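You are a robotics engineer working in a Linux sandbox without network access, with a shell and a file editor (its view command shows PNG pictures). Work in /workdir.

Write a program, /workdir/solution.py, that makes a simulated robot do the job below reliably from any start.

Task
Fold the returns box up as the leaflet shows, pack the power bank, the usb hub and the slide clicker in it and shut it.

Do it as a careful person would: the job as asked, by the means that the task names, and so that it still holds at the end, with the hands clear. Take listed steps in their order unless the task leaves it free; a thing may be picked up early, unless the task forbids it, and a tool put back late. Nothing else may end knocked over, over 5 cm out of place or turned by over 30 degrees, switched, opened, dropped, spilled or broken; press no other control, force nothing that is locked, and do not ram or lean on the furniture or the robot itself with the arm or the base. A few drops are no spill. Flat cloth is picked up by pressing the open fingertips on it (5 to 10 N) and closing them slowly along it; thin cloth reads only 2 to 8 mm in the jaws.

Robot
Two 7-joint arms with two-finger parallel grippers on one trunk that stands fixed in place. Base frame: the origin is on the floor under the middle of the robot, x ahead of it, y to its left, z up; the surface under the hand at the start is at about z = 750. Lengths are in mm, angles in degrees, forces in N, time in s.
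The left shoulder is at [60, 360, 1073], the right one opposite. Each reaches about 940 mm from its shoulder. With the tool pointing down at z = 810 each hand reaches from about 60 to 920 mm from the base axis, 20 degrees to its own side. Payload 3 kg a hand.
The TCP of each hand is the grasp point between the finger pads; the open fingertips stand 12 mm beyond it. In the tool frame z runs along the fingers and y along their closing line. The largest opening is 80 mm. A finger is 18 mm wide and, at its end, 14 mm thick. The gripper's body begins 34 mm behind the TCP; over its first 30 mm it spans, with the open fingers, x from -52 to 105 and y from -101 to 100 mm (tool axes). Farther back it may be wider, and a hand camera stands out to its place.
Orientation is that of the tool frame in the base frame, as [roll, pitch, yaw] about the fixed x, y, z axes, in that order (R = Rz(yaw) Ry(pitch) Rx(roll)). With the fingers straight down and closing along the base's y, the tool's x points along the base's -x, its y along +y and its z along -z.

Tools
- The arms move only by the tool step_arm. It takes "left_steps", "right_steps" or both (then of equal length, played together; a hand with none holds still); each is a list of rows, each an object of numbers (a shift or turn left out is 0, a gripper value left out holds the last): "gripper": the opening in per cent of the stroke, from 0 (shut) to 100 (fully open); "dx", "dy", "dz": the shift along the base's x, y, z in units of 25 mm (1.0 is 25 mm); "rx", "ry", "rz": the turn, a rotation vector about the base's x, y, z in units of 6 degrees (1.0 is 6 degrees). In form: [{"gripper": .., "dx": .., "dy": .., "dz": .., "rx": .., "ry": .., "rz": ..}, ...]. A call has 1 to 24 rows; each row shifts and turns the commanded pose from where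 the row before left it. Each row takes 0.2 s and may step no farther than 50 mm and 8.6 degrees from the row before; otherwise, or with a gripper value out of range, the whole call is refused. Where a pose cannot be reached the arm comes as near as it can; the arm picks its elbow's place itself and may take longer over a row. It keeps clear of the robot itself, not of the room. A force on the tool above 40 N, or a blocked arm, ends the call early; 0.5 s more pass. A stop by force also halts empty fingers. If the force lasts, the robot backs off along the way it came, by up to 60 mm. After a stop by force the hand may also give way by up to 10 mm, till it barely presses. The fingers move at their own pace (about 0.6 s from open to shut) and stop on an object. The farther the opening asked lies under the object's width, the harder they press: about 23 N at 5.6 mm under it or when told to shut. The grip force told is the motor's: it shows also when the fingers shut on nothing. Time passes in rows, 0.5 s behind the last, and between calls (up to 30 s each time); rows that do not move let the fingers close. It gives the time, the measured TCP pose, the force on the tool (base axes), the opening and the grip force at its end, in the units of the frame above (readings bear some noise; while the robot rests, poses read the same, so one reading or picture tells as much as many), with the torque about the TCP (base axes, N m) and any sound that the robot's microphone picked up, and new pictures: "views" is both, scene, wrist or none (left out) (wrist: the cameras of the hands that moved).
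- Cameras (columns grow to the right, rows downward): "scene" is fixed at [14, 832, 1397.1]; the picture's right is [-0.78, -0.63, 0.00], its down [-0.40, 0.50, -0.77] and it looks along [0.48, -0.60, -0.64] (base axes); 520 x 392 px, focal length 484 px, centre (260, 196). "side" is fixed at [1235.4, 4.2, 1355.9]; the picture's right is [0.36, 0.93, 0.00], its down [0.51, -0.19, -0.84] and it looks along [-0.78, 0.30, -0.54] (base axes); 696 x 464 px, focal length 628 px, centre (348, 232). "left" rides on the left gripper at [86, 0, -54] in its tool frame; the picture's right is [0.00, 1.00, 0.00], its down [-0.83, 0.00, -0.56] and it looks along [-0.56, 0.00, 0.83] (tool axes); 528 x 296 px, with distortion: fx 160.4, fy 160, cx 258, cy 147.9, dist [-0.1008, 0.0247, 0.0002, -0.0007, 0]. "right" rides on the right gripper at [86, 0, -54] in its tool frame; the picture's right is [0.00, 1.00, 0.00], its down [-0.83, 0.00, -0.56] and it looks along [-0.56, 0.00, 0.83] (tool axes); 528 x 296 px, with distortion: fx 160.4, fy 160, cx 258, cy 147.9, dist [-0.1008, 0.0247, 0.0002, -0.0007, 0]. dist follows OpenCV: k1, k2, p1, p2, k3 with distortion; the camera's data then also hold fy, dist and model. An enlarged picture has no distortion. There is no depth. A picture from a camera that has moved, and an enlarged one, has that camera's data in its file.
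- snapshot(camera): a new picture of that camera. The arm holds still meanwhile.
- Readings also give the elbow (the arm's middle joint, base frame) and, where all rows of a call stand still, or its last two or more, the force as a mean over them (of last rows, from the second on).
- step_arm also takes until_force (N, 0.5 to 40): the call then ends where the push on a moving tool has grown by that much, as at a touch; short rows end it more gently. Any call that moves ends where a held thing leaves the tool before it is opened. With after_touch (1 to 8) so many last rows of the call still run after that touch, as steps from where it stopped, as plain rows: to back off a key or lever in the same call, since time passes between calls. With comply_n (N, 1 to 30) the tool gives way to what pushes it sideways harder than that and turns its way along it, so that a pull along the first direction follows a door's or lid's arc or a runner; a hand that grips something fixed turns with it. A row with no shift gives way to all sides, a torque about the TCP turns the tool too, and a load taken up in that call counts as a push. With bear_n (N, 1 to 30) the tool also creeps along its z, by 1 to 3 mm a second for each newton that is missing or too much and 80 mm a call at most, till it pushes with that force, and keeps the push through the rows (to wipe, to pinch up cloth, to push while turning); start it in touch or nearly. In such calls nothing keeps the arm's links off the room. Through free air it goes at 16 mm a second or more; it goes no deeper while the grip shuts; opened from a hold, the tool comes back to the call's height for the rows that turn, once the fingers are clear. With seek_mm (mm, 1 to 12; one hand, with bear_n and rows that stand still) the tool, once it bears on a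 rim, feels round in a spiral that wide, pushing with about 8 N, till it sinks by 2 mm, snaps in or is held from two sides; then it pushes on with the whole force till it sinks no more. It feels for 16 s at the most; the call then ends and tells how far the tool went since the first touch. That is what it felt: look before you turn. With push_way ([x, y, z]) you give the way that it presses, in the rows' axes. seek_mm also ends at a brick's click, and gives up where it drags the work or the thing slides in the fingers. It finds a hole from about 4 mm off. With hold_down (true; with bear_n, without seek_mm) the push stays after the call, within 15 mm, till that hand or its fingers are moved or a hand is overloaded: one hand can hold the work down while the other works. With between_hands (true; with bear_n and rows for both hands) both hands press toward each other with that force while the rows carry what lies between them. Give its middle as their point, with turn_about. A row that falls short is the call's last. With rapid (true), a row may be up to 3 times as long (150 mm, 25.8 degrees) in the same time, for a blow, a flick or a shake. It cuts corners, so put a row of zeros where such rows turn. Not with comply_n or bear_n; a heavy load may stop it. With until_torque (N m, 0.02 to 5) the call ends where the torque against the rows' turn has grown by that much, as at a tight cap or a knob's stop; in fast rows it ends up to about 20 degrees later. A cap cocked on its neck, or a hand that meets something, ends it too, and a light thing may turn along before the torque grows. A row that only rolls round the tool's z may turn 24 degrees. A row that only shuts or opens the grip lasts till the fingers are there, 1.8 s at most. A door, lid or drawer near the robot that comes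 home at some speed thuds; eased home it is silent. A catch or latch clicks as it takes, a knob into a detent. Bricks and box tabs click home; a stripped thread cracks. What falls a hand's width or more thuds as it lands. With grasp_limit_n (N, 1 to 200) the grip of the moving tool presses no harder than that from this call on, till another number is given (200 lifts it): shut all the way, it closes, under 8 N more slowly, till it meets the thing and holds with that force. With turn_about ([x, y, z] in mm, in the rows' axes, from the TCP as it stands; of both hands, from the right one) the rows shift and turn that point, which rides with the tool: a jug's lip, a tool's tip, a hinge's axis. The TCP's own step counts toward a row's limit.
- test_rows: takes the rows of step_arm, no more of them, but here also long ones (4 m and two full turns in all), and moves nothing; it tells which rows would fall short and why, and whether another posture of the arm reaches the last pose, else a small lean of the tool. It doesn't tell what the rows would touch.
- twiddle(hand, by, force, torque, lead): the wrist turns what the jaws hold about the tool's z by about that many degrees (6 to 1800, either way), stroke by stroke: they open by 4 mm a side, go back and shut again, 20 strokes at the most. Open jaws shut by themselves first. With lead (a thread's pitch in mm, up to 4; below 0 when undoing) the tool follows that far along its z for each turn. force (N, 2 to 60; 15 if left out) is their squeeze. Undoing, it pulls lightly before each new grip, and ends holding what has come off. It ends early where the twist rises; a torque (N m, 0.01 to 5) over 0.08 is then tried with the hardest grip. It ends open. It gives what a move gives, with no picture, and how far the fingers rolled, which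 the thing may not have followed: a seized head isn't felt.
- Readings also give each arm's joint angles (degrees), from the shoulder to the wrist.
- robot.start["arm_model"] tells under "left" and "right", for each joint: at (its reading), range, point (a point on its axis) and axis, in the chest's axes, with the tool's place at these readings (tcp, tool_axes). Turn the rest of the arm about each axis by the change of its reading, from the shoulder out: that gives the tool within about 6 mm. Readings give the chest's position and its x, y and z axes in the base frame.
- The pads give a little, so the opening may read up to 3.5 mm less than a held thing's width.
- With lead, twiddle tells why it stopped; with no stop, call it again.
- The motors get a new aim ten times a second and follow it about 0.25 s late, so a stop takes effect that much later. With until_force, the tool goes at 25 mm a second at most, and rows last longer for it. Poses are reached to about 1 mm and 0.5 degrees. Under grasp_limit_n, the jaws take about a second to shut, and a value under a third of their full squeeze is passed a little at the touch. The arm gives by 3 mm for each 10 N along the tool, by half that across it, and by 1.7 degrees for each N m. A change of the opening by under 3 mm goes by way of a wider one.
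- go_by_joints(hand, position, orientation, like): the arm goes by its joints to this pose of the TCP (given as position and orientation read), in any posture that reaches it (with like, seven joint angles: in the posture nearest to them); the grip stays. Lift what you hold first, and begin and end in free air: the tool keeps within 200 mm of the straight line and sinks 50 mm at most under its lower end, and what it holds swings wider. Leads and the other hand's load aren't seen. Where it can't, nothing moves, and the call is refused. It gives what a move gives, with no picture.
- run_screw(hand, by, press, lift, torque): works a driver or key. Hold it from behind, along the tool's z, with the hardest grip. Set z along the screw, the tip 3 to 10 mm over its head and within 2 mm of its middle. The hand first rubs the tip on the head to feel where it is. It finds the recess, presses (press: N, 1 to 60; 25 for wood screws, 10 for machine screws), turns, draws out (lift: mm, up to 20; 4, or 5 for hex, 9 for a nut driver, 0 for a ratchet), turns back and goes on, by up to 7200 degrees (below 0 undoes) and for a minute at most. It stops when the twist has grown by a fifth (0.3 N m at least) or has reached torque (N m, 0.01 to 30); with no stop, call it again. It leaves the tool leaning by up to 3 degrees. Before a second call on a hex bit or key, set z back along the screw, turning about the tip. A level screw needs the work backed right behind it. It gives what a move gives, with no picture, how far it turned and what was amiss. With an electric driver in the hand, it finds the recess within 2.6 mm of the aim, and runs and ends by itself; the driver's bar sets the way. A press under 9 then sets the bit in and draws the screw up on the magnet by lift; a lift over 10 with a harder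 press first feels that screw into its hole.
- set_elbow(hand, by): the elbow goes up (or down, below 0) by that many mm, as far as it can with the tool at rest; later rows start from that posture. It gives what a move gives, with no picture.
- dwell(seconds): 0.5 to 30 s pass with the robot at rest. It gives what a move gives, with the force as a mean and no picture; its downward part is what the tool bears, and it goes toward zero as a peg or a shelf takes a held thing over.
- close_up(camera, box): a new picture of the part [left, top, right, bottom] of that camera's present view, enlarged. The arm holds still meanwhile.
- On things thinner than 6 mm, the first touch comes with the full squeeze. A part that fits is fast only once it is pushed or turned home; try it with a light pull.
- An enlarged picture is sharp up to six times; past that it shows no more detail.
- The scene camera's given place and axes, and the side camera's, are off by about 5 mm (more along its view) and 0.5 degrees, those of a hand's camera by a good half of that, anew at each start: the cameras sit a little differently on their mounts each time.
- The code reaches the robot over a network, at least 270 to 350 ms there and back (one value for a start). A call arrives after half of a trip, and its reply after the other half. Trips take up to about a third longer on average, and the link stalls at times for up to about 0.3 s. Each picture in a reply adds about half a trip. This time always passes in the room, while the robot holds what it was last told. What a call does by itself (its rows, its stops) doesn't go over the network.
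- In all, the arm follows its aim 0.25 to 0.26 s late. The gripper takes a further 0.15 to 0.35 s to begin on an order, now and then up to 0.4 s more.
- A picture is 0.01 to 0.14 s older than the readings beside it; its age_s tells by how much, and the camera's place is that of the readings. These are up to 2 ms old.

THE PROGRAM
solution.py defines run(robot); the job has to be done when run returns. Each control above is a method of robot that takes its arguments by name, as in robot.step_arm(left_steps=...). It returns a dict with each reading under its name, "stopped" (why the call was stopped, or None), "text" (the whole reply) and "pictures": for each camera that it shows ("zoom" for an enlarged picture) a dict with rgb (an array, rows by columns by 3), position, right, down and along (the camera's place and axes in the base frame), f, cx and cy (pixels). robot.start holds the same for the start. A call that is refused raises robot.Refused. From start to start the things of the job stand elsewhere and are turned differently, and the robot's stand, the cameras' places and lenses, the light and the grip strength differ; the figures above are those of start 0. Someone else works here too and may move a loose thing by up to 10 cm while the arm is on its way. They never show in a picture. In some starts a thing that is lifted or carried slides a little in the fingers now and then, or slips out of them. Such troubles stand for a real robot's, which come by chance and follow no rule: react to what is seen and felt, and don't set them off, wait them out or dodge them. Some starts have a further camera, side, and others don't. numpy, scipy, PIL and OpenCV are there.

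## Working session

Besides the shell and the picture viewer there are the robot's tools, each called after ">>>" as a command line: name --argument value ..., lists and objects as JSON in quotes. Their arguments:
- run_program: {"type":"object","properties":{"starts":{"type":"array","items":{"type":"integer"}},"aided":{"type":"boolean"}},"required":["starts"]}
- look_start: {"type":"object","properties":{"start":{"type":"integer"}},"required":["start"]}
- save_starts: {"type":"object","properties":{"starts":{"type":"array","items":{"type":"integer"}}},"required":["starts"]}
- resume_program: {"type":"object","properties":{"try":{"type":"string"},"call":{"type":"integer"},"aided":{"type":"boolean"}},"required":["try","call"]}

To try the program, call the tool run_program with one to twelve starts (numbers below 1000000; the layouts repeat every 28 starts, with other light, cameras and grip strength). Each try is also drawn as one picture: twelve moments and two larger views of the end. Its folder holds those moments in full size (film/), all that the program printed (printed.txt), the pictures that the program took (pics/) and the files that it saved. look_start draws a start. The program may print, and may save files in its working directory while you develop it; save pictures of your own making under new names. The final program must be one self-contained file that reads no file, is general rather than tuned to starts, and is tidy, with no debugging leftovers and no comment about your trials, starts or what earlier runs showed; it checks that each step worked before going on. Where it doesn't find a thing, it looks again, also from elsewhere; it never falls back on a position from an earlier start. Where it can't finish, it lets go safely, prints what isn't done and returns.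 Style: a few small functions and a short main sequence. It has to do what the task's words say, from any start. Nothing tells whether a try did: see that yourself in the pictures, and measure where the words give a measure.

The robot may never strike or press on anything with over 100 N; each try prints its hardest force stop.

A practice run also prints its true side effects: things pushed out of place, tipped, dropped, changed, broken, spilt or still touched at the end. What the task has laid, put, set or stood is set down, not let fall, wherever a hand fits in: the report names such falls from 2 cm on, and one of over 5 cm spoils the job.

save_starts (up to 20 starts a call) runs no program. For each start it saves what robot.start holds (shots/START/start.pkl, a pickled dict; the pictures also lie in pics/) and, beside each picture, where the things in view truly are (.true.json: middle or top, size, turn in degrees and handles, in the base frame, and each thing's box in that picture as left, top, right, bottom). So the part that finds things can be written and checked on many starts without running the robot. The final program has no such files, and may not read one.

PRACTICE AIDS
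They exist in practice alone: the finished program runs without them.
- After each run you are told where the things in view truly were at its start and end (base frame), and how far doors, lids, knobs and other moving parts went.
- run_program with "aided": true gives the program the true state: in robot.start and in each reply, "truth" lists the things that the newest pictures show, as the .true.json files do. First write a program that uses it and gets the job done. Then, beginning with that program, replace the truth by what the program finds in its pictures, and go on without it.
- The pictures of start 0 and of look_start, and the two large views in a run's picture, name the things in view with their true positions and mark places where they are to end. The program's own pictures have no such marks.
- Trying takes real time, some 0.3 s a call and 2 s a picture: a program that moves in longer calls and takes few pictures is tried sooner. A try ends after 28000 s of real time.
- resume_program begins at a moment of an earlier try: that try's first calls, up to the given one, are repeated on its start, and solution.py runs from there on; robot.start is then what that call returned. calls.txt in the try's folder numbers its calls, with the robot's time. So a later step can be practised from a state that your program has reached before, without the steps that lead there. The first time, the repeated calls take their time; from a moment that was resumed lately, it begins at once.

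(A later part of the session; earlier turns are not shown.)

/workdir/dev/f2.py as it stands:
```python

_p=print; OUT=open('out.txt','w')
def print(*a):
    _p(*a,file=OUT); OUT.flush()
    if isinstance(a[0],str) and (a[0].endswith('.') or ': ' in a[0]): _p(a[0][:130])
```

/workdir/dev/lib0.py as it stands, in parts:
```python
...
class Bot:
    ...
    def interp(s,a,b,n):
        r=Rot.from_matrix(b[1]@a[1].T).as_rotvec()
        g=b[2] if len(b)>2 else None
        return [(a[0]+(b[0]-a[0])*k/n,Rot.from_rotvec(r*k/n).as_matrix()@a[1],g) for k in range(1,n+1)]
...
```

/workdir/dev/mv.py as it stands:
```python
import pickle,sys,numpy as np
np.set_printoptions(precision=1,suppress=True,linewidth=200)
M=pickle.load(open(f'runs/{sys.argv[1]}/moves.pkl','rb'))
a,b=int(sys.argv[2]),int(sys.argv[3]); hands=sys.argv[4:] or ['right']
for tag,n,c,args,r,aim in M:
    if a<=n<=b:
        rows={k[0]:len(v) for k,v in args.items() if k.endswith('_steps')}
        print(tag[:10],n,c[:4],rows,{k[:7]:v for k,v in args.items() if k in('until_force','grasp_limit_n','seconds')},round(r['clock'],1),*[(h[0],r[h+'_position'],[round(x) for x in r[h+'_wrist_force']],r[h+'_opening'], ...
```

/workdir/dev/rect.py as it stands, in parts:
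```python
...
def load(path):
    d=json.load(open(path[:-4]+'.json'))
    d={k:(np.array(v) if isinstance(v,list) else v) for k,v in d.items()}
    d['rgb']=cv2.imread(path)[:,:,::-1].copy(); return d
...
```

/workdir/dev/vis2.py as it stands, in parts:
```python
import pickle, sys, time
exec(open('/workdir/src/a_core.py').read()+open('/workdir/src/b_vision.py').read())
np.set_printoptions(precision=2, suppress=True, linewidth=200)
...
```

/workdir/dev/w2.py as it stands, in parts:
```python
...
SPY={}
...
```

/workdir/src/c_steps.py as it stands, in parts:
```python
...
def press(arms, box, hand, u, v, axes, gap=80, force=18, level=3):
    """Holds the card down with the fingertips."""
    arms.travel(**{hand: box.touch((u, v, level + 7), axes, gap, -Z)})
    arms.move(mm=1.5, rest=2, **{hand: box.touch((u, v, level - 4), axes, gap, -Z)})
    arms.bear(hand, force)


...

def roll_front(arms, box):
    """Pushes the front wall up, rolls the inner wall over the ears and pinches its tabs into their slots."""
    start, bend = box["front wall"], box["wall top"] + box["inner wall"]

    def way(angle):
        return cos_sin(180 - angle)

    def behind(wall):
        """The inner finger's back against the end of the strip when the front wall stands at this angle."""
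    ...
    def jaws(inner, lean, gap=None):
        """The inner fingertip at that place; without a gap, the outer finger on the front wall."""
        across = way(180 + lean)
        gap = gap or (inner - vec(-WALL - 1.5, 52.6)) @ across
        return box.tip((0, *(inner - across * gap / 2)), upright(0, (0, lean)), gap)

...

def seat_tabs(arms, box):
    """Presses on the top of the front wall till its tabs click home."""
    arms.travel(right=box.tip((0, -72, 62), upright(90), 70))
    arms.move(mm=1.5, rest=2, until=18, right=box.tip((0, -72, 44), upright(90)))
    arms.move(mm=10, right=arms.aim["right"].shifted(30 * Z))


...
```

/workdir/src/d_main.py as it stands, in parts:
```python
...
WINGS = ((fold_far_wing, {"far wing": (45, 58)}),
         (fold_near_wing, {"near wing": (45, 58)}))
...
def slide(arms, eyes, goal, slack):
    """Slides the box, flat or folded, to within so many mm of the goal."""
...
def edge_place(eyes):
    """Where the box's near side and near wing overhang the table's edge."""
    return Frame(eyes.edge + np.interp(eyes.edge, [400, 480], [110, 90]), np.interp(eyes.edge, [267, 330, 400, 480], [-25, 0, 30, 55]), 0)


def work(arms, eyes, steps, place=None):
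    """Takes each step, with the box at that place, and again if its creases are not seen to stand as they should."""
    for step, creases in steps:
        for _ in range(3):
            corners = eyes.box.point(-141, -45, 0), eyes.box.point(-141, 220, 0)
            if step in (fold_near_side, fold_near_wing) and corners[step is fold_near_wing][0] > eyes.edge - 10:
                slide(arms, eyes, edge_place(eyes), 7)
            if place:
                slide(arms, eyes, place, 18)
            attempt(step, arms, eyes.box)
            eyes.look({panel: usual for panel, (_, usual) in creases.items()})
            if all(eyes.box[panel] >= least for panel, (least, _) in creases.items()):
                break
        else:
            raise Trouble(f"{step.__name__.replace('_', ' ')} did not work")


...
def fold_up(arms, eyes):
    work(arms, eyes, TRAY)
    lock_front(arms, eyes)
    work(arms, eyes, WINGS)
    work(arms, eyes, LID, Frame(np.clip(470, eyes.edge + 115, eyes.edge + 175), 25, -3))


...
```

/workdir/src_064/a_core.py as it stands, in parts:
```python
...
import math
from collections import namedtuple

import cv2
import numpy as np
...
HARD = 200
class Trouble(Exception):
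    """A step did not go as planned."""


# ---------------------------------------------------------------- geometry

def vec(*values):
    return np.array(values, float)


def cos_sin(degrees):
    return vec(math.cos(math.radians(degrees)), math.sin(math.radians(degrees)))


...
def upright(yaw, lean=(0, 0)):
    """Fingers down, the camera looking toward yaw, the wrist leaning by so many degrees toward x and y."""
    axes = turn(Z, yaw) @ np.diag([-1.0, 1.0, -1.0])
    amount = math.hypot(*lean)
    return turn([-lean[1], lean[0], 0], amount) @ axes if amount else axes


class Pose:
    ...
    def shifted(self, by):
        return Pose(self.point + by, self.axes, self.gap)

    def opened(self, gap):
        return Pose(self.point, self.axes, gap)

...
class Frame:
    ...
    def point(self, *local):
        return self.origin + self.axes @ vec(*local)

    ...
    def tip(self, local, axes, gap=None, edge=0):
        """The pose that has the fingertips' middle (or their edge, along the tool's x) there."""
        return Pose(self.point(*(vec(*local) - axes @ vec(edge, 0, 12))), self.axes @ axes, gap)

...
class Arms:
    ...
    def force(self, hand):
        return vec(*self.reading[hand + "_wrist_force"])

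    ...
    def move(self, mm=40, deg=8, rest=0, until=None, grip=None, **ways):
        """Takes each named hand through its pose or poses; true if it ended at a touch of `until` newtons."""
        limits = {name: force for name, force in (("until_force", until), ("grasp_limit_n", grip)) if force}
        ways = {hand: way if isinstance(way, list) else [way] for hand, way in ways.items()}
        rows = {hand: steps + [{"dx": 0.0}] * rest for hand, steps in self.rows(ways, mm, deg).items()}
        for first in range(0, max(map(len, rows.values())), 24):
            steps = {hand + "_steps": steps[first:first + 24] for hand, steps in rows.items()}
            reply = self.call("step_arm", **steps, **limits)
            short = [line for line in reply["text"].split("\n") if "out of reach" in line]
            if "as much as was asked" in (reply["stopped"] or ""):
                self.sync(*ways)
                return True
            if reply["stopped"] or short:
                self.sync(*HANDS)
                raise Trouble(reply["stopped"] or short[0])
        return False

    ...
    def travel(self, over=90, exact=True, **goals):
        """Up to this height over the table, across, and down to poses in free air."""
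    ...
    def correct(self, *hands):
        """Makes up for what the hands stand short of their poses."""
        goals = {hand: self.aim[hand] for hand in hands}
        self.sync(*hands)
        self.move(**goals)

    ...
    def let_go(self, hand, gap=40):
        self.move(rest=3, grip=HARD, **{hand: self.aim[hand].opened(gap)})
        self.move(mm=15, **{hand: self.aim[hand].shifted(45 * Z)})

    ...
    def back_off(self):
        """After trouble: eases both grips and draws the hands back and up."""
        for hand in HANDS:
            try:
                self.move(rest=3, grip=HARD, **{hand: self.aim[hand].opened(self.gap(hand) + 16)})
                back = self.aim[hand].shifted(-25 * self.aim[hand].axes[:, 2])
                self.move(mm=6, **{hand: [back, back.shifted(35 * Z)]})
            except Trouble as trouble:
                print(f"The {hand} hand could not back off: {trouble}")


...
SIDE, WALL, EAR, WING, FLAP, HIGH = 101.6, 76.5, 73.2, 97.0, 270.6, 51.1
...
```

```bash
cd /workdir; cp -r src src_065
for s in 9 6 3 15; do echo == $s; sed -e "s/'//g" -e 's/\.0,/,/g; s/  */ /g' runs/065_start$s/out.txt | sed -n '/^raise_front/,/^fold_far_wing/p' | cut -c1-125; done
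```

```text
== 9
raise_front 216 632 [396.8 -19.5] 1.1 err [-0.2 1.5] fw:37/36 clk 0
 221 tip [-218.3 39.2] gap 60.1 0.1 F [-0.8 0.1] [36.4 1.3 1.4] [ 0.2 -2.5] 0
 223 tip [-218.9 37.2] gap 60.1 0.1 F [ 0.3 -0.2] [36.4 1.3 1.4] [ 0.2 -2.5] 0
 226 tip [-65.6 44. ] gap 60.0 0.0 F [-0.9 2.8] [90.5 94.3 10.3] [ 1.2 -1.6] 0
 228 tip [-65.3 28.8] gap 41.9 7.1 F [-0.9 22.8] [90.5 98.1 43.3] [ 1.2 -1.6] 0
 230 tip [-65.5 28.8] gap 41.7 7.0 F [ 2.4 34. ] [90.4 97.9 43.8] [ 1.2 -1.6] 0
roll_front: stopped in row 3 (right hand): the force on the tool passed its limit at 43 N (the readings are from after the st
 235 tip [-66.4 29.7] gap 58.0 0.2 F [0.9 2.3] [89.9 96.3 39.3] [ 2.1 -3.6] 0
 237 tip [-58.8 86.9] gap 58.0 0.1 F [ 0.2 -0.2] [52. 57.1 22.1] [ 2.4 10.4] 0
roll_front 242 683 [398.5 -7.9] 1.5 err [-0.5 1.1] fw:53/52 wt:37/57 iw:44/22 clk 0
 249 tip [-84.1 46. ] gap 80.0 0.1 F [-0.3 -0.2] [51.9 57.1 22.1] [ 0.4 -1.1] 0
 251 tip [-82.2 45.5] gap 80.0 0.0 F [-0.2 0. ] [51.9 57.1 22.1] [ 0.4 -1.1] 0
roll_front: stopped in row 23 (left hand): the force on the tool passed its limit at 40 N (the readings are from after the st
 256 tip [-55.1 50. ] gap 63.9 0.2 F [ 0.5 -0.3] [56.5 44.9 51.2] [ 0.9 16.9] 0
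 258 tip [-65.3 106.6] gap 63.9 0.1 F [ 0.5 -0.9] [52.1 45.1 51.1] [ 1. 18.9] 0
roll_front 263 725 [398.7 12.9] 1.5 err [-0.3 1.9] fw:51/52 wt:45/45 iw:53/51 clk 0
 269 tip [-80.5 44.1] gap 80.0 0.1 F [-0.8 0.2] [52.1 45.1 51.1] [ 0.2 -1.9] 0
 271 tip [-84.6 45.8] gap 80.0 0.0 F [0.6 0.4] [52.1 45.1 51.1] [ 0.2 -1.9] 0
 274 tip [-63.1 48.1] gap 38.7 1.3 F [-2.4 0.3] [86.8 51. 51.4] [ 0.2 -0.9] 0
 277 tip [-70.9 24. ] gap 40.2 0.7 F [1.6 0.4] [87.9 79.5 74.9] [ 0.2 -0.9] 0
 279 tip [-67.9 23.5] gap 40.2 0.9 F [-0.2 0.9] [88.2 80.3 71.1] [ 0.2 -0.9] 0
 281 tip [-76. 23.6] gap 19.3 14.2 F [2.7 2.4] [ 89.7 69.8 105.4] [ 0.2 -1.9] 0
 283 tip [-77.8 24. ] gap 14.5 37.2 F [0.8 4.5] [ 90.5 68.6 111.4] [ 0.2 -1.9] 0
 285 tip [-77.9 22.9] gap 15.3 12.6 F [1.9 2.3] [ 90.5 73.4 106.8] [ 0.2 -1.9] 0
 287 tip [-77.8 18.1] gap 15.2 7.7 F [-0.4 11.4] [ 90.5 79.8 100.6] [ 0.2 -1.9] 2
 289 tip [-77.9 18.2] gap 19.1 0.1 F [-0.2 0.6] [89.5 79.5 99.5] [ 0.2 -1.9] 2
 291 tip [-70.9 25.7] gap 36.1 0.0 F [0.8 0.1] [89.5 79.7 99.4] [ 0.2 -1.9] 2
 293 tip [-70.6 25.9] gap 70.3 0.0 F [-0.2 -0.2] [89.5 79.7 99.4] [ 0.2 -1.9] 2
 295 tip [-71.4 70.8] gap 70.3 0.0 F [ 0.9 -0.3] [89.5 79.7 99.4] [ 0.2 -1.9] 2
roll_front 300 791 [399. 13.3] 1.8 err [0. 2.3] fw:89/90 wt:80/80 iw:100/99 clk 2
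seat_tabs 309 808 [399.4 13.7] 1.9 err [0.4 1.7] fw:89/89 wt:86/86 iw:94/93 clk 2
fold_far_wing 326 857 [398.8 14.3] 1.8 err [-0.2 1.3] fw:62/61 clk 2
== 6
raise_front 229 660 [529.8 37.9] -0.7 err [-0.2 -0.1] fw:37/36 clk 0
 235 tip [-218. 38.2] gap 59.9 0.1 F [1.1 0.5] [36.3 1.3 1.4] [1.2 0.1] 0
 237 tip [-219.4 37.8] gap 59.9 0.0 F [-0.4 -0.3] [36.3 1.3 1.4] [1.2 0.1] 0
 240 tip [-66. 46.] gap 59.7 0.1 F [-0.6 3.2] [90.5 93.5 9.1] [1.2 0.1] 0
 242 tip [-66. 24.1] gap 40.1 0.3 F [1.8 4.1] [89.2 97.6 51.4] [1.2 0.1] 0
 244 tip [-67.6 22.3] gap 40.1 0.1 F [1.6 4.3] [89.2 97.6 54.5] [1.2 0.1] 0
roll_front: stopped in row 7 (left hand): the force on the tool passed its limit at 40 N (the readings are from after the sto
 249 tip [-70.4 21.1] gap 44.4 0.5 F [-0.7 1. ] [87.9 86.4 61.7] [ 2.2 -5.9] 0
 251 tip [-62.4 80. ] gap 44.8 1.2 F [-0.7 -0.6] [86.5 80.9 56.8] [ 2.3 -7.9] 0
roll_front 261 717 [522.2 13.5] 3.9 err [ 0.2 -0.5] fw:51/52 wt:56/57 iw:56/40 clk 0
 268 tip [-84.1 45. ] gap 80.1 0.0 F [-0.5 -0.4] [51.8 56.9 40.3] [-0.1 0.5] 0
 270 tip [-83. 44.6] gap 80.1 0.1 F [-0.6 -0.4] [51.8 56.9 40.3] [-0.1 0.5] 0
 273 tip [-60.1 47.8] gap 37.8 0.3 F [-2.2 0.1] [87.7 59.9 41. ] [-0.1 1.5] 0
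 276 tip [-66.5 23.5] gap 39.4 0.2 F [0.5 1.2] [88.4 89.7 62.9] [-0.1 1.5] 0
 278 tip [-68. 22.5] gap 39.7 0.6 F [0.8 0.2] [88.5 89.7 65.2] [-0.1 1.5] 0
roll_front: stopped in row 7 (left hand): the force on the tool passed its limit at 40 N (the readings are from after the sto
 283 tip [-70.6 21.4] gap 44.2 0.5 F [-1.1 1.4] [87.8 84.7 64.2] [ 0.4 -5.5] 0
 285 tip [-61.7 80.4] gap 44.5 1.5 F [ 0.9 -0.2] [86.3 78.8 59.1] [ 0.3 -7.5] 0
roll_front 295 779 [505. -17.9] 13.0 err [-0. 0.1] fw:50/52 wt:54/57 iw:59/43 clk 0
 301 tip [-84.2 46.1] gap 79.9 0.1 F [-0.2 0.2] [51.7 56.9 43.2] [ 0. -0.1] 0
 303 tip [-84.4 43.5] gap 79.9 0.2 F [-0.2 0.1] [51.7 56.9 43.2] [ 0. -0.1] 0
 306 tip [-61.7 47.4] gap 38.5 0.5 F [-1.5 0.1] [85. 60.2 44.3] [1.4 1.6] 0
 309 tip [-67.7 22.2] gap 39.8 0.6 F [ 1. -0.1] [88.3 87.5 66.9] [1.2 0.7] 0
 311 tip [-67.2 23.1] gap 40.0 1.2 F [ 3. -0.4] [88.2 86.9 66.5] [1.2 0.7] 0
 313 tip [-74.1 24.4] gap 21.6 11.5 F [6.8 1. ] [89.1 74.2 96.9] [ 1. -0.3] 0
 315 tip [-76.6 24.5] gap 14.9 28.4 F [2.6 3.5] [ 90.5 70.9 109.2] [ 1. -0.3] 0
 317 tip [-76.7 24.2] gap 15.7 11.5 F [2.6 1.9] [ 90.4 74. 106.3] [ 1. -0.3] 0
 319 tip [-76.4 20.7] gap 15.6 11.4 F [ 2.7 13.9] [ 90.5 79.6 100.8] [ 1. -0.3] 2
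 321 tip [-76.3 20.2] gap 19.1 0.0 F [0.6 0.1] [89.5 79.6 99.4] [ 1. -0.3] 2
 323 tip [-70.4 26.7] gap 36.2 0.0 F [0.9 0.5] [89.5 79.6 99.4] [ 1. -0.3] 2
 325 tip [-70.5 26.8] gap 70.2 0.0 F [ 0. -0.2] [89.5 79.6 99.4] [ 1. -0.3] 2
 327 tip [-70.2 71.1] gap 70.2 0.1 F [-0.6 -0.1] [89.5 79.6 99.4] [ 1. -0.3] 2
roll_front 332 841 [505.2 -18.4] 13.0 err [-0.8 -0.4] fw:89/90 wt:80/80 iw:100/99 clk 2
seat_tabs 341 858 [505.2 -18. ] 13.0 err [-0.8 -1. ] fw:89/89 wt:86/86 iw:94/93 clk 2
fold_far_wing 357 904 [505.3 -17.6] 13.0 err [-0.7 -0.6] fw:60/60 clk 2
== 3
raise_front 213 636 [386.3 -24.6] 0.3 err [-0.7 -0.6] fw:37/36 clk 0
 219 tip [-220.5 39.3] gap 60.0 0.0 F [0.2 0.4] [36.2 1.4 1.4] [0.7 0.6] 0
 221 tip [-219.4 36.9] gap 60.0 0.0 F [ 0.2 -0.1] [36.2 1.4 1.4] [0.7 0.6] 0
 224 tip [-64.8 44.6] gap 59.7 0.1 F [-1.3 2.9] [90.5 94.9 9.2] [0.7 0.6] 0
 226 tip [-63.4 28.8] gap 41.2 6.6 F [ 1.9 17.1] [90.4 97.8 44. ] [0.7 0.6] 0
 228 tip [-64.3 28.6] gap 41.0 5.9 F [ 4.3 33.1] [90.1 97.8 45.9] [0.7 0.6] 0
roll_front: stopped in row 9 (right hand): the held thing left the tool; the commanded pose is now the measured one
 233 tip [-77.2 18.6] gap 35.0 0.0 F [0.2 0.1] [ 89.6 70. 106.2] [ 0.7 -2.4] 0
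 235 tip [-69.4 76.9] gap 35.0 0.1 F [-0.3 -1. ] [ 89.6 70. 106.2] [ 0.7 -2.4] 0
roll_front 240 690 [386. -27.5] 0.2 err [-1. -0.5] fw:91/90 wt:80/70 iw:100/106 clk 0
seat_tabs 249 707 [386.1 -27.7] 0.2 err [-0.9 -0.7] fw:89/90 wt:81/70 iw:99/106 clk 0
 255 tip [-71.9 19.5] gap 52.5 0.1 F [0.5 0.8] [ 89.5 70.1 105.2] [1.9 0.7] 0
 257 tip [-69.8 20. ] gap 52.5 0.1 F [-0.4 0.8] [ 89.5 70.1 105.1] [1.9 0.7] 0
 259 tip [-69.8 21.2] gap 52.5 0.1 F [-0.5 0.7] [ 89.5 70.2 104.9] [1.9 0.7] 0
 261 tip [-75.1 24.4] gap 20.0 3.1 F [ 6.4 -0.8] [ 89.5 70.3 104.6] [ 1.9 -0.3] 0
 263 tip [-75.7 25.1] gap 14.2 37.2 F [-0.2 5.2] [ 90.5 68.4 111.6] [ 1.9 -0.3] 0
 265 tip [-75.8 24.4] gap 15.2 11.4 F [3.4 0.6] [ 90.4 72.3 107.9] [ 1.9 -0.3] 0
 267 tip [-76.2 19.7] gap 15.4 8.2 F [ 0.3 10.8] [ 90.5 79.9 100.5] [ 1.9 -0.3] 2
 269 tip [-76.1 19.9] gap 19.4 0.0 F [0.6 0. ] [89.5 79.7 99.3] [ 1.9 -0.3] 2
 271 tip [-69.7 26.6] gap 36.3 0.1 F [ 0.6 -0.2] [89.5 79.9 99.2] [ 1.9 -0.3] 2
 273 tip [-69.8 26.7] gap 70.4 0.1 F [0.8 0. ] [89.5 79.9 99.2] [ 1.9 -0.3] 2
 275 tip [-69.9 72.1] gap 70.4 0.0 F [-0.3 0.3] [89.5 79.9 99.2] [ 1.9 -0.3] 2
roll_front 280 757 [386.9 -28.1] 0.2 err [-1.1 -1.1] fw:89/90 wt:80/80 iw:100/99 clk 2
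seat_tabs 289 774 [387.3 -27.9] 0.3 err [-0.7 -0.9] fw:89/89 wt:86/87 iw:94/92 clk 2
fold_far_wing 306 824 [387. -27.] 0.3 err [-1. -1.] fw:60/61 clk 2
== 15
raise_front 213 608 [435.9 -1.8] 1.2 err [-1.1 1.2] fw:40/39 clk 0
 220 tip [-218.3 44.3] gap 60.1 0.0 F [-0.4 0.2] [38.7 1.3 1.4] [ 1.1 -1.2] 0
 222 tip [-216. 41.2] gap 60.1 0.0 F [ 0.4 -0.3] [38.7 1.3 1.4] [ 1.1 -1.2] 0
 225 tip [-62.2 43.3] gap 59.8 0.1 F [-0.3 2.4] [90.5 94.6 10. ] [ 1.1 -0.2] 0
 227 tip [-64.5 28.7] gap 41.3 5.7 F [-3.5 19.6] [90.5 98.1 43.9] [ 1.1 -0.2] 0
 229 tip [-64.4 28.6] gap 41.6 6.7 F [ 0.3 30.8] [90.5 97.9 44. ] [ 1.1 -0.2] 0
roll_front: stopped in row 9 (right hand): the held thing left the tool; the commanded pose is now the measured one
 234 tip [-76.2 17.4] gap 35.5 0.1 F [0.1 0.1] [ 89.7 70. 107.2] [ 1.1 -0.2] 0
 236 tip [-69. 75.3] gap 35.5 0.1 F [-0.4 0.3] [ 89.7 70. 107.2] [ 1.1 -0.2] 0
roll_front 241 660 [436.4 -1.2] 1.3 err [-0.6 0.8] fw:89/90 wt:80/70 iw:100/107 clk 0
seat_tabs 250 676 [436.7 -1.4] 1.3 err [-0.3 0.6] fw:88/90 wt:82/70 iw:98/107 clk 0
 256 tip [-71.6 21.7] gap 52.2 0.1 F [-0.1 -0.5] [ 89.6 70.2 106.2] [ 0.3 -0.6] 0
 258 tip [-69.5 19.1] gap 52.2 0.1 F [1. 0.9] [ 89.6 70.2 106.1] [ 0.3 -0.6] 0
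 260 tip [-70.5 20.4] gap 52.2 0.0 F [0.1 0. ] [ 89.6 70.2 105.9] [ 0.3 -0.6] 0
 262 tip [-77. 23.8] gap 19.6 1.4 F [ 3.7 -0.3] [ 89.6 69.9 106. ] [ 0.3 -1.6] 0
 264 tip [-77.2 25.4] gap 14.2 42.8 F [2. 4.6] [ 90.5 68. 112. ] [ 0.3 -1.6] 0
 266 tip [-77.7 24. ] gap 15.3 9.7 F [3.4 0.6] [ 90.4 74. 106.3] [ 0.3 -1.6] 0
 268 tip [-77.8 18.2] gap 15.5 10.2 F [-1.5 12.1] [ 90.5 79.5 100.9] [ 0.3 -1.6] 2
 270 tip [-77.5 18.2] gap 18.9 0.0 F [-0.5 -0.1] [89.5 79.3 99.8] [ 0.3 -1.6] 2
 272 tip [-70.6 25.2] gap 36.3 0.1 F [0.6 1.6] [89.5 79.4 99.7] [ 0.3 -1.6] 2
 274 tip [-70.7 25.3] gap 70.2 0.1 F [0.9 0.5] [89.5 79.4 99.7] [ 0.3 -1.6] 2
 276 tip [-72.1 71.7] gap 70.2 0.1 F [0.2 0.2] [89.5 79.4 99.7] [ 0.3 -1.6] 2
roll_front 281 723 [436.7 -1.8] 1.3 err [-0.3 1.2] fw:89/90 wt:80/79 iw:100/100 clk 2
seat_tabs 290 740 [437. -1.1] 1.2 err [-0. 0.9] fw:88/89 wt:85/86 iw:95/93 clk 2
fold_far_wing 307 788 [436.9 -1.2] 1.3 err [-0.1 0.8] fw:60/60 clk 2
```

```bash
cd /workdir; for s in 7 1 2 4 5 10 13 14; do echo == $s; sed -e "s/'//g" -e 's/\.0,/,/g; s/  */ /g' runs/065_start$s/out.txt | sed -n '/^raise_front/,/^roll_front/p' | sed -n '5,8p' | cut -c1-125; done; python3 dev/mv.py 065_start6 241 250 right left; python3 - <<'E'
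import pickle
M=pickle.load(open('/workdir/runs/065_start6/moves.pkl','rb'))
for t,n,c,a,r,_ in M:
    if n in(241,245): print([tuple(round(v*(25 if k[0]=='d' else .8 if k[0]=='g' else 6),1) for k,v in x.items() if k in('dy','dz','rx','gripper')) for x in a['right_steps']])
E
```

```text
== 7
 267 tip [-66.6 26.4] gap 39.7 0.1 F [1.7 4.1] [90.5 98.3 49.2] [-1. 0.3] 0
 269 tip [-67. 22.9] gap 39.9 1.0 F [1.7 3.4] [90.5 98. 53. ] [-1. 0.3] 0
 271 tip [-76.3 23. ] gap 20.6 4.4 F [5.3 5.3] [ 89.3 71.7 101.5] [-0.1 -1.7] 0
 273 tip [-77.5 23.1] gap 15.1 27.1 F [2.6 4.8] [ 90.5 70.8 109.3] [-0.1 -1.7] 0
== 1
 236 tip [-66. 23.7] gap 40.1 0.7 F [2.1 4.1] [90.1 98. 51.2] [-0.4 0.2] 0
 238 tip [-67.1 22.9] gap 40.4 0.6 F [2.9 2.2] [90.1 98. 53.2] [-0.4 0.2] 0
 240 tip [-74.4 23.4] gap 22.4 12.6 F [10.4 0. ] [89. 75.8 94.3] [-0.4 -0.8] 0
 242 tip [-76.9 23.8] gap 15.1 22.3 F [5.3 3.6] [ 90.4 70.2 109.9] [-0.4 -0.8] 0
== 2
 233 tip [-63.9 29. ] gap 41.0 4.1 F [ 0.8 16.5] [89.9 97.6 45.3] [1.2 0.7] 0
 235 tip [-68.6 16.4] gap 39.9 1.6 F [2.4 1.7] [89.9 97.4 59.6] [1.2 0.7] 0
 237 tip [-76. 18.1] gap 20.4 10.2 F [11. 1.7] [ 89.4 71. 103.1] [ 1.2 -1.3] 0
 239 tip [-77.6 18.3] gap 14.7 23.5 F [6.5 2.4] [ 90.4 70.3 109.8] [ 1.2 -1.3] 0
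== 4
 227 tip [-65.3 29. ] gap 41.3 3.6 F [-4.2 12.7] [90.5 98.3 43. ] [ 0.2 -1. ] 0
 229 tip [-65. 28.7] gap 42.0 5.7 F [-2.6 25.8] [90.5 98. 52.1] [ 0.2 -1. ] 0
 231 tip [-75.3 19.2] gap 19.3 11.9 F [4.7 3.8] [ 89.4 71.2 102.6] [ 1.2 -1. ] 0
 233 tip [-77. 19.4] gap 14.6 29.0 F [1.5 4.1] [ 90.5 70. 110. ] [ 1.2 -1. ] 0
== 5
 255 tip [-65.3 25.5] gap 40.2 0.4 F [1.8 3.6] [90.5 98.1 48.5] [1. 0.1] 0
 257 tip [-67.5 23.2] gap 40.2 0.8 F [3.4 3.4] [90.4 97.8 53.5] [1. 0.1] 0
roll_front: stopped in row 9 (right hand): the held thing left the tool; the commanded pose is now the measured one
== 10
 229 tip [-65.5 25.8] gap 39.8 0.6 F [1.4 4.8] [89.6 97.7 49.2] [1.5 0.6] 0
 231 tip [-67. 22.5] gap 40.1 0.6 F [2.6 3.9] [89.6 97.5 54.6] [1.5 0.6] 0
 233 tip [-75.5 22.8] gap 21.4 12.8 F [11.4 0.7] [89.1 73.6 98. ] [ 1.5 -1.4] 0
 235 tip [-77.4 22.4] gap 15.1 27.2 F [4.8 2.8] [ 90.4 71.2 109. ] [ 1.5 -1.4] 0
== 13
 206 tip [-66.7 23.8] gap 40.8 0.7 F [3.3 3.6] [90.5 98.2 50. ] [ 0.1 -1.4] 0
 208 tip [-67.9 22.8] gap 40.4 1.2 F [4. 1.8] [90.4 98.1 52.2] [ 0.1 -1.4] 0
 210 tip [-75.5 24. ] gap 22.5 15.6 F [8.4 2.3] [89. 75.3 95. ] [ 0.1 -2.4] 0
 212 tip [-78.3 23.5] gap 14.8 29.0 F [3.5 3.3] [ 90.5 71.8 108.4] [ 0.1 -2.4] 0
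== 14
 204 tip [-65.9 25. ] gap 39.6 0.2 F [2.1 3.1] [90. 97.7 50.5] [ 1.2 -0. ] 0
 206 tip [-67.2 22.9] gap 39.6 0.2 F [2.5 2.7] [90. 97.7 53.7] [ 1.2 -0. ] 0
 208 tip [-76.6 23. ] gap 21.1 12.9 F [8.6 1.9] [89.2 72.9 99.4] [ 1.2 -2. ] 0
 210 tip [-77.9 23.5] gap 14.3 35.0 F [3.8 3.6] [ 90.5 69.5 110.5] [ 1.2 -2. ] 0
roll_front 241 step {'r': 21} {} 688.8 ('r', [528.5, -24.0, 785.4], [0, 2, 4], 40.1, 0) ('l', [532.3, 213.0, 767.0], [-4, 0, 18], 79.8, 0) 
roll_front 243 step {'r': 1} {} 690.2 ('r', [529.1, -25.6, 783.6], [-1, 2, 4], 40.1, 0) ('l', [532.3, 213.0, 767.0], [-3, 0, 18], 79.8, 0) 
roll_front 245 step {'r': 9} {} 692.9 ('r', [529.3, -27.8, 783.2], [0, -2, 2], 28.7, 13) ('l', [532.2, 212.5, 767.6], [0, 0, 2], 79.7, 0) stopped in row 7 (left hand): the force on the tool passed its limit at 40 N (the readings are from after the stop); the
roll_front 246 step {'l': 4} {'grasp_l': 200} 694.5 ('r', [529.3, -27.9, 783.1], [0, 2, 2], 28.7, 12) ('l', [532.4, 212.5, 767.6], [-1, -1, 1], 79.8, 0) 
roll_front 247 step {'l': 11} {} 697.5 ('r', [529.2, -28.5, 783.2], [0, 0, 2], 28.5, 12) ('l', [532.8, 220.8, 826.0], [0, 0, 0], 79.7, 0) 
roll_front 248 step {'r': 4} {'grasp_l': 200} 699.5 ('r', [529.2, -28.6, 782.4], [0, -1, 1], 44.4, 0) ('l', [533.0, 220.7, 826.1], [0, 0, 0], 79.7, 0) 
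roll_front 250 step {'r': 11} {} 703.0 ('r', [530.3, -20.5, 841.3], [0, -1, -1], 44.8, 1) ('l', [533.0, 220.8, 826.1], [1, 0, 0], 79.7, 0) 
[(1.1, -0.5, -2.3, 56.0), (1.1, -0.5, -2.3, 56.0), (1.1, -0.5, -2.3, 56.0), (0.7, -0.7, -2.3, 54.0), (0.7, -0.7, -2.3, 54.0), (0.7, -0.7, -2.3, 54.0), (0.5, -1.0, -2.0, 52.0), (0.5, -1.0, -2.0, 52.0), (0.5, -1.0, -2.0, 52.0), (-0.3, -1.8, 0.0, 49.0), (-0.3, -1.8, 0.0, 49.0), (-0.3, -1.8, 0.0, 49.0), (-0.1, -2.0, 0.0, 42.9), (-0.1, -2.0, 0.0, 42.9), (-0.1, -2.0, 0.0, 42.9), (-1.1, -1.6, 0.0, 39.8), (-1.1, -1.6, 0.0, 39.8), (-1.1, -1.6, 0.0, 39.8), (), (), ()]
[(-1.0, -1.0, 0.0, 36.4), (-1.0, -1.0, 0.0, 36.4), (-1.0, -1.0, 0.0, 36.4), (-1.4, 0.5, 0.0, 33.5), (-1.4, 0.5, 0.0, 30.6), (-1.4, 0.5, 0.0, 27.8), (-1.4, 0.5, 0.0, 24.9), (-1.4, 0.5, 0.0, 22.0), (-1.4, 0.5, 0.0, 19.1)]
```

```bash
cd /workdir; for s in 9 15; do sed -e "s/'//g" -e 's/\.0,/,/g; s/  */ /g' runs/065_start$s/out.txt | sed -n '/^fold_far_wing/,/^fold_flap/p' | cut -c1-190; done; python3 - <<'E'
import pickle,glob,numpy as np
for d in sorted(glob.glob('/workdir/runs/065*/moves.pkl')):
    M=pickle.load(open(d,'rb'))
    S=[m for m in M if m[0]=='slide_blank' and m[2]=='step_arm' and 'left_steps' in m[3] and 'right_steps' in m[3]]
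    out=[]
    for i,(t,n,c,a,r,_) in enumerate(S):
        if r['left_position'][2]<766 and r['right_position'][2]<766:
            l,rr=a['left_steps'][0],a['right_steps'][0]
            out.append(f"{r['left_wrist_force'][2]:.0f}/{r['right_wrist_force'][2]:.0f}"+('v' if l.get('dz',0)<-0.02 else '')+('!' if r['stopped'] else ''))
    print(d.split('/')[3][4:],' '.join(out))
E
```

```text
fold_far_wing 326 857 [398.8 14.3] 1.8 err [-0.2 1.3] fw:62/61 clk 2
fold_near_wing: right hand out of reach, approached as far as the arm can: row 17 (row 17: the arm would meet the other arm; short by 8.0 mm and 1.0 degrees)
The right hand could not back off: right hand out of reach, approached as far as the arm can: row 4 (row 4: the arm would meet the other arm; short by 5.0 mm and 0.0 degrees)
fold_near_wing 341 891 [398.8 15.5] 1.8 err [-0.2 1.5] nw:7/1 clk 2
fold_near_wing 357 940 [402. 15.5] 2.1 err [-0. 1.5] nw:57/58 clk 2
slide_tray 368 963 [446.6 24.8] -3.0 err [0.6 1.8] clk 2
 374 tip [-35.8 27.6] gap 49.6 0.0 F [-1.4 0.3] [ 0. -0. -0.] [-0.6 -0.8] 2
 376 tip [-34.1 26.6] gap 49.6 0.1 F [-1. -0.8] [ 0. -0. -0.] [-0.6 -0.8] 2
 378 tip [-34.6 27. ] gap 2.6 18.2 F [-0.8 0.1] [ 0. -0. -0.] [-0.6 -0.8] 2
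 380 tip [ 78.6 239.6] gap 2.6 18.8 F [-2.2 -0.3] [-1. 2.6 45.4] [ 0.1 82.3] 2
 383 tip [-21. 90.6] gap 2.6 18.0 F [1.5 0. ] [ 2.9 1. 10.6] [0.2 4.2] 2
 385 tip [-32.6 29.6] gap 2.6 18.4 F [0.3 0.8] [ 1.1 -0. 18.5] [1.4 0.3] 2
 387 tip [-33.2 28.2] gap 49.8 0.1 F [-0.2 1.1] [-0. 0. 18.5] [0.4 0.2] 2
 389 tip [-35.5 71.6] gap 49.8 0.1 F [-0.3 0.1] [-0. 0. 18.5] [0.4 0.2] 2
raise_flap 394 1020 [448.2 26.6] -2.8 err [1.2 1.6] flap:19/18 clk 2
fold_flap 413 1090 [450.1 27.4] -2.9 err [1.1 1.4] flap:101/103 clk 2
fold_far_wing 307 788 [436.9 -1.2] 1.3 err [-0.1 0.8] fw:60/60 clk 2
fold_near_wing 323 837 [440. -1.3] 1.9 err [-0. 0.7] nw:58/59 clk 2
slide_tray 334 858 [470.5 28.3] -2.3 err [0.5 0.3] clk 2
 340 tip [-37.5 27. ] gap 49.8 0.1 F [-0.7 0.7] [-0. -0. -0.] [-0.5 -0.3] 2
 342 tip [-34.2 28.4] gap 49.8 0.1 F [-0.5 -0.2] [ 0. -0. -0.] [-0.5 -0.3] 2
 344 tip [-33.9 28.6] gap 2.9 9.5 F [ 1.1 -0.1] [-0.1 0. -0. ] [-0.5 -0.3] 2
raise_flap: stopped in row 15 (right hand): the held thing left the tool; the commanded pose is now the measured one
 349 tip [ 8.5 153. ] gap 16.6 0.0 F [-0.5 0. ] [ 0.1 -0.1 0. ] [-0.5 -0.3] 2
 351 tip [ 12.6 213.2] gap 16.6 0.0 F [0.2 0.4] [ 0.1 -0.1 0. ] [-0.5 -0.3] 2
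raise_flap 356 901 [470.9 28.3] -2.2 err [0.9 0.3] flap:-0/0 clk 2
 362 tip [-34.5 28.8] gap 49.9 0.0 F [ 0.2 -0.5] [ 0.1 -0.1 -0. ] [-0.9 -0.4] 2
 364 tip [-35.7 28.1] gap 49.9 0.1 F [ 0.6 -0.1] [ 0.1 -0.1 -0. ] [-0.9 -0.4] 2
 366 tip [-35.8 28.2] gap 2.7 10.4 F [ 0.3 -0.8] [ 0.1 -0.1 0. ] [-0.9 -0.4] 2
 368 tip [ 77.5 238. ] gap 2.7 9.6 F [-0.3 -0.6] [ 1.8 5.3 42.3] [-0.1 79.7] 2
 371 tip [-22.6 90.6] gap 2.7 9.7 F [1.6 0.6] [ 1.8 1.3 10.3] [-2.1 4.6] 2
 373 tip [-34.8 28. ] gap 2.7 9.6 F [1.4 1.1] [ 1.8 -0. 17.1] [-1. 1.6] 2
 375 tip [-34.8 26.5] gap 49.7 0.1 F [0. 0.1] [ 1.8 -0. 17.1] [-1. 1.6] 2
 377 tip [-35.2 71.7] gap 49.7 0.1 F [ 0.1 -0.2] [ 1.8 -0. 17.1] [-1. 1.6] 2
raise_flap 382 957 [470.1 31.1] -1.9 err [0.1 1.1] flap:15/17 clk 2
fold_flap 402 1028 [471.2 30.8] -1.8 err [0.2 0.8] flap:100/102 clk 2
start1 7/10v 7/8 8/8 9/8 11/10 8/9 10/11 2/0! 7/13v 6/12 9/12
start10 8/12v 6/9 9/9 9/11 8/10 9/13 10/14 9/14 9/15 11/12v 10/12
start13 8/8v 8/7 9/8 8/8 9/9 9/8 9/12v 10/9
start14 13/12v 11/11 12/11 13/13
start15 10/15v 8/14 10/12 10/15 12/11 7/15v 10/10
start2 16/12v 17/10 16/10 17/10 15/11 16/11 18/13 17/14 -1/1! 18/11v 16/10
start3 11/10v 13/8 11/8 11/9 11/11 11/11 13/12 15/13v 11/13
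start4 4/4v 4/4 6/6 6/7 6/8 11/18v 11/12
start5 13/13v 10/11 11/12 12/9 11/16 14/12 18/8v 16/8
start6 10/13v 11/11 12/12 10/12 10/12 10/13 12/7v 10/7
start7 9/3v 8/7 9/7 8/7 10/5 12/6 9/6 9/-0 12/0 12/10v 11/10
start9 3/8v 4/8 7/6 7/7 6/8 7/11 6/7 5/17v 7/14
```

```bash
cd /workdir; python3 - <<'E'
p='src/c_steps.py'; s=open(p).read()
old=s[s.index('def roll_front('):s.index('def seat_tabs(')]
new='''def jaws(box, inner, lean, gap):
    """The hand astride the front wall, leaning toward the lid, with its inner fingertip at that v and z."""
    return box.tip((0, *(inner - cos_sin(-lean) * gap / 2)), upright(0, (0, lean)), gap)


def squeezing(box, gap):
    """The leaning hand with its outer finger on the upright front wall."""
    return jaws(box, vec(-86.8, 28.5) + gap * cos_sin(-20), 20, gap)


def roll_front(arms, box):
    """Pushes the front wall up and rolls the inner wall over the ears, till its tabs reach the base."""
    start, bend = box["front wall"], box["wall top"] + box["inner wall"]

    def way(angle):
        return cos_sin(180 - angle)

    def behind(wall):
        """The inner finger's back against the end of the strip when the front wall stands at this angle."""
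        end = HIGH * way(wall) + 6.8 * way(wall + box["wall top"]) + 49.6 * way(wall + bend)
        v, z = end + 1.5 * way(wall + bend - 90) - 13.5 * way(max(90, wall + bend))
        return box.tip((0, v - WALL - 48, z), upright(0), 60)

    def astride(wall, gap=80, clear=0):
        """The outer fingertip behind the top of the front wall when that stands at this angle."""
        outer = vec(-WALL - clear, 1.5) + HIGH * way(wall) - 13 * way(max(66, wall)) + 1.5 * way(wall - 90)
        return jaws(box, outer + gap * way(148), -32, gap)

    def over(angle, gap):
        """The inner fingertip on the inner wall when that points at this angle."""
        crease = vec(np.interp(angle, [150, 190], [-WALL - 12, -WALL]), 52.6) + 6.8 * way(min(188, angle / 2 + 75))
        pad = crease + np.interp(angle, [195, 235], [35, 41]) * way(angle) + 0.5 * way(angle - 90)
        return jaws(box, pad, np.interp(angle, [216, 243], [0, 20]), gap)

    press(arms, box, "left", 0, 180, upright(-90, (0, 20)), force=20)
    if start > 80:
        arms.travel(right=squeezing(box, 36).opened(52))
    elif bend > 75:
        arms.travel(120, right=astride(start, clear=16))
        arms.move(mm=3, rest=3, right=[astride(a) for a in np.linspace(start, 90, 4)] + [astride(90, g) for g in range(75, 38, -6)])
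        arms.move(mm=2, deg=2.5, rest=3, right=[over(a, 39) for a in (218, 225, 231, 237, 243)])
    else:
        arms.travel(120, right=behind(start - 8))
        arms.move(rest=1, right=[behind(a) for a in np.linspace(start, 86, 9)]
                  + [over(a, 60) for a in np.arange(90 + max(0, bend), 196, 7)])
        arms.move(mm=2, deg=2.5, rest=3, right=[over(a, np.interp(a, [195, 229], [60, 39.5])) for a in range(201, 244, 7)])
    if arms.force("right")[2] < 10:
        arms.correct("right")
    pinch_tabs(arms, box)


def squeeze(arms, box):
    """Shuts the jaws on the rolled wall bit by bit, the hand following them; true if it came together."""
    arms.move(mm=3, rest=1, right=squeezing(box, arms.gap("right")).opened(None))
    gap = 100
    while 17.5 < arms.gap("right") < gap - 1.5:
        gap = arms.gap("right")
        with suppress(Slip):
            arms.move(mm=1.5, rest=4, right=squeezing(box, max(gap - 7, 18)).opened(gap - 9 if gap > 25 else 0))
    return arms.gap("right") <= 17.5


def pinch_tabs(arms, box):
    """Squeezes the inner wall upright and, with a lighter grip, draws its tabs down into their slots."""
    for _ in range(5):
        with suppress(Slip):
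            if squeeze(arms, box):
                arms.move(rest=4, right=arms.aim["right"].opened(0))
                arms.move(rest=3, grip=10, right=arms.aim["right"])
                arms.move(mm=1, rest=2, right=arms.aim["right"].shifted(-9 * Z))
        arms.move(rest=3, grip=HARD, right=arms.aim["right"].opened(arms.gap("right") + 4))
        if arms.clicks >= 2:
            break
    arms.move(rest=3, right=squeezing(box, 36).shifted(4 * Z))
    arms.let_go("right", 70)


'''
s=s.replace(old,new); open(p,'w').write(s)

p='src/a_core.py'; s=open(p).read()
s=s.replace("from collections import namedtuple\n","from collections import namedtuple\nfrom contextlib import suppress\n")
s=s.replace('''    """A step did not go as planned."""
''','''    """A step did not go as planned."""


class Slip(Trouble):
    """The fingers lost what they pressed on."""
''')
s=s.replace('''                raise Trouble(reply["stopped"] or short[0])''','''                reason = reply["stopped"] or short[0]
                raise (Slip if "left the tool" in reason else Trouble)(reason)''')
s=s.replace('''                self.move(rest=3, grip=HARD, **{hand: self.aim[hand].opened(self.gap(hand) + 16)})''',
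'''                gap = self.gap(hand) + (16 if self.gap(hand) < 12 else 40)
                self.move(rest=3, grip=HARD, **{hand: self.aim[hand].opened(gap)})''')
open(p,'w').write(s)
p='src/d_main.py'; s=open(p).read()
s=s.replace("work(arms, eyes, WINGS)","work(arms, eyes, WINGS, edge_place(eyes))")
s=s.replace('''            corners = eyes.box.point(-141, -45, 0), eyes.box.point(-141, 220, 0)
            if step in (fold_near_side, fold_near_wing) and corners[step is fold_near_wing][0] > eyes.edge - 10:
                slide(arms, eyes, edge_place(eyes), 7)
            if place:
                slide(arms, eyes, place, 18)
''','''            if place:
                slide(arms, eyes, place, 18)
            corners = eyes.box.point(-141, -45, 0), eyes.box.point(-141, 220, 0)
            if step in (fold_near_side, fold_near_wing) and corners[step is fold_near_wing][0] > eyes.edge - 10:
                slide(arms, eyes, edge_place(eyes), 7)
''')
open(p,'w').write(s)
E
cat > dev/o2.py <<'E'

SPY['roll_front']=('right',['front wall','wall top','inner wall'])
E
./mk.sh src/*.py dev/w2.py dev/o2.py dev/f2.py
```

```text
(no output)
```

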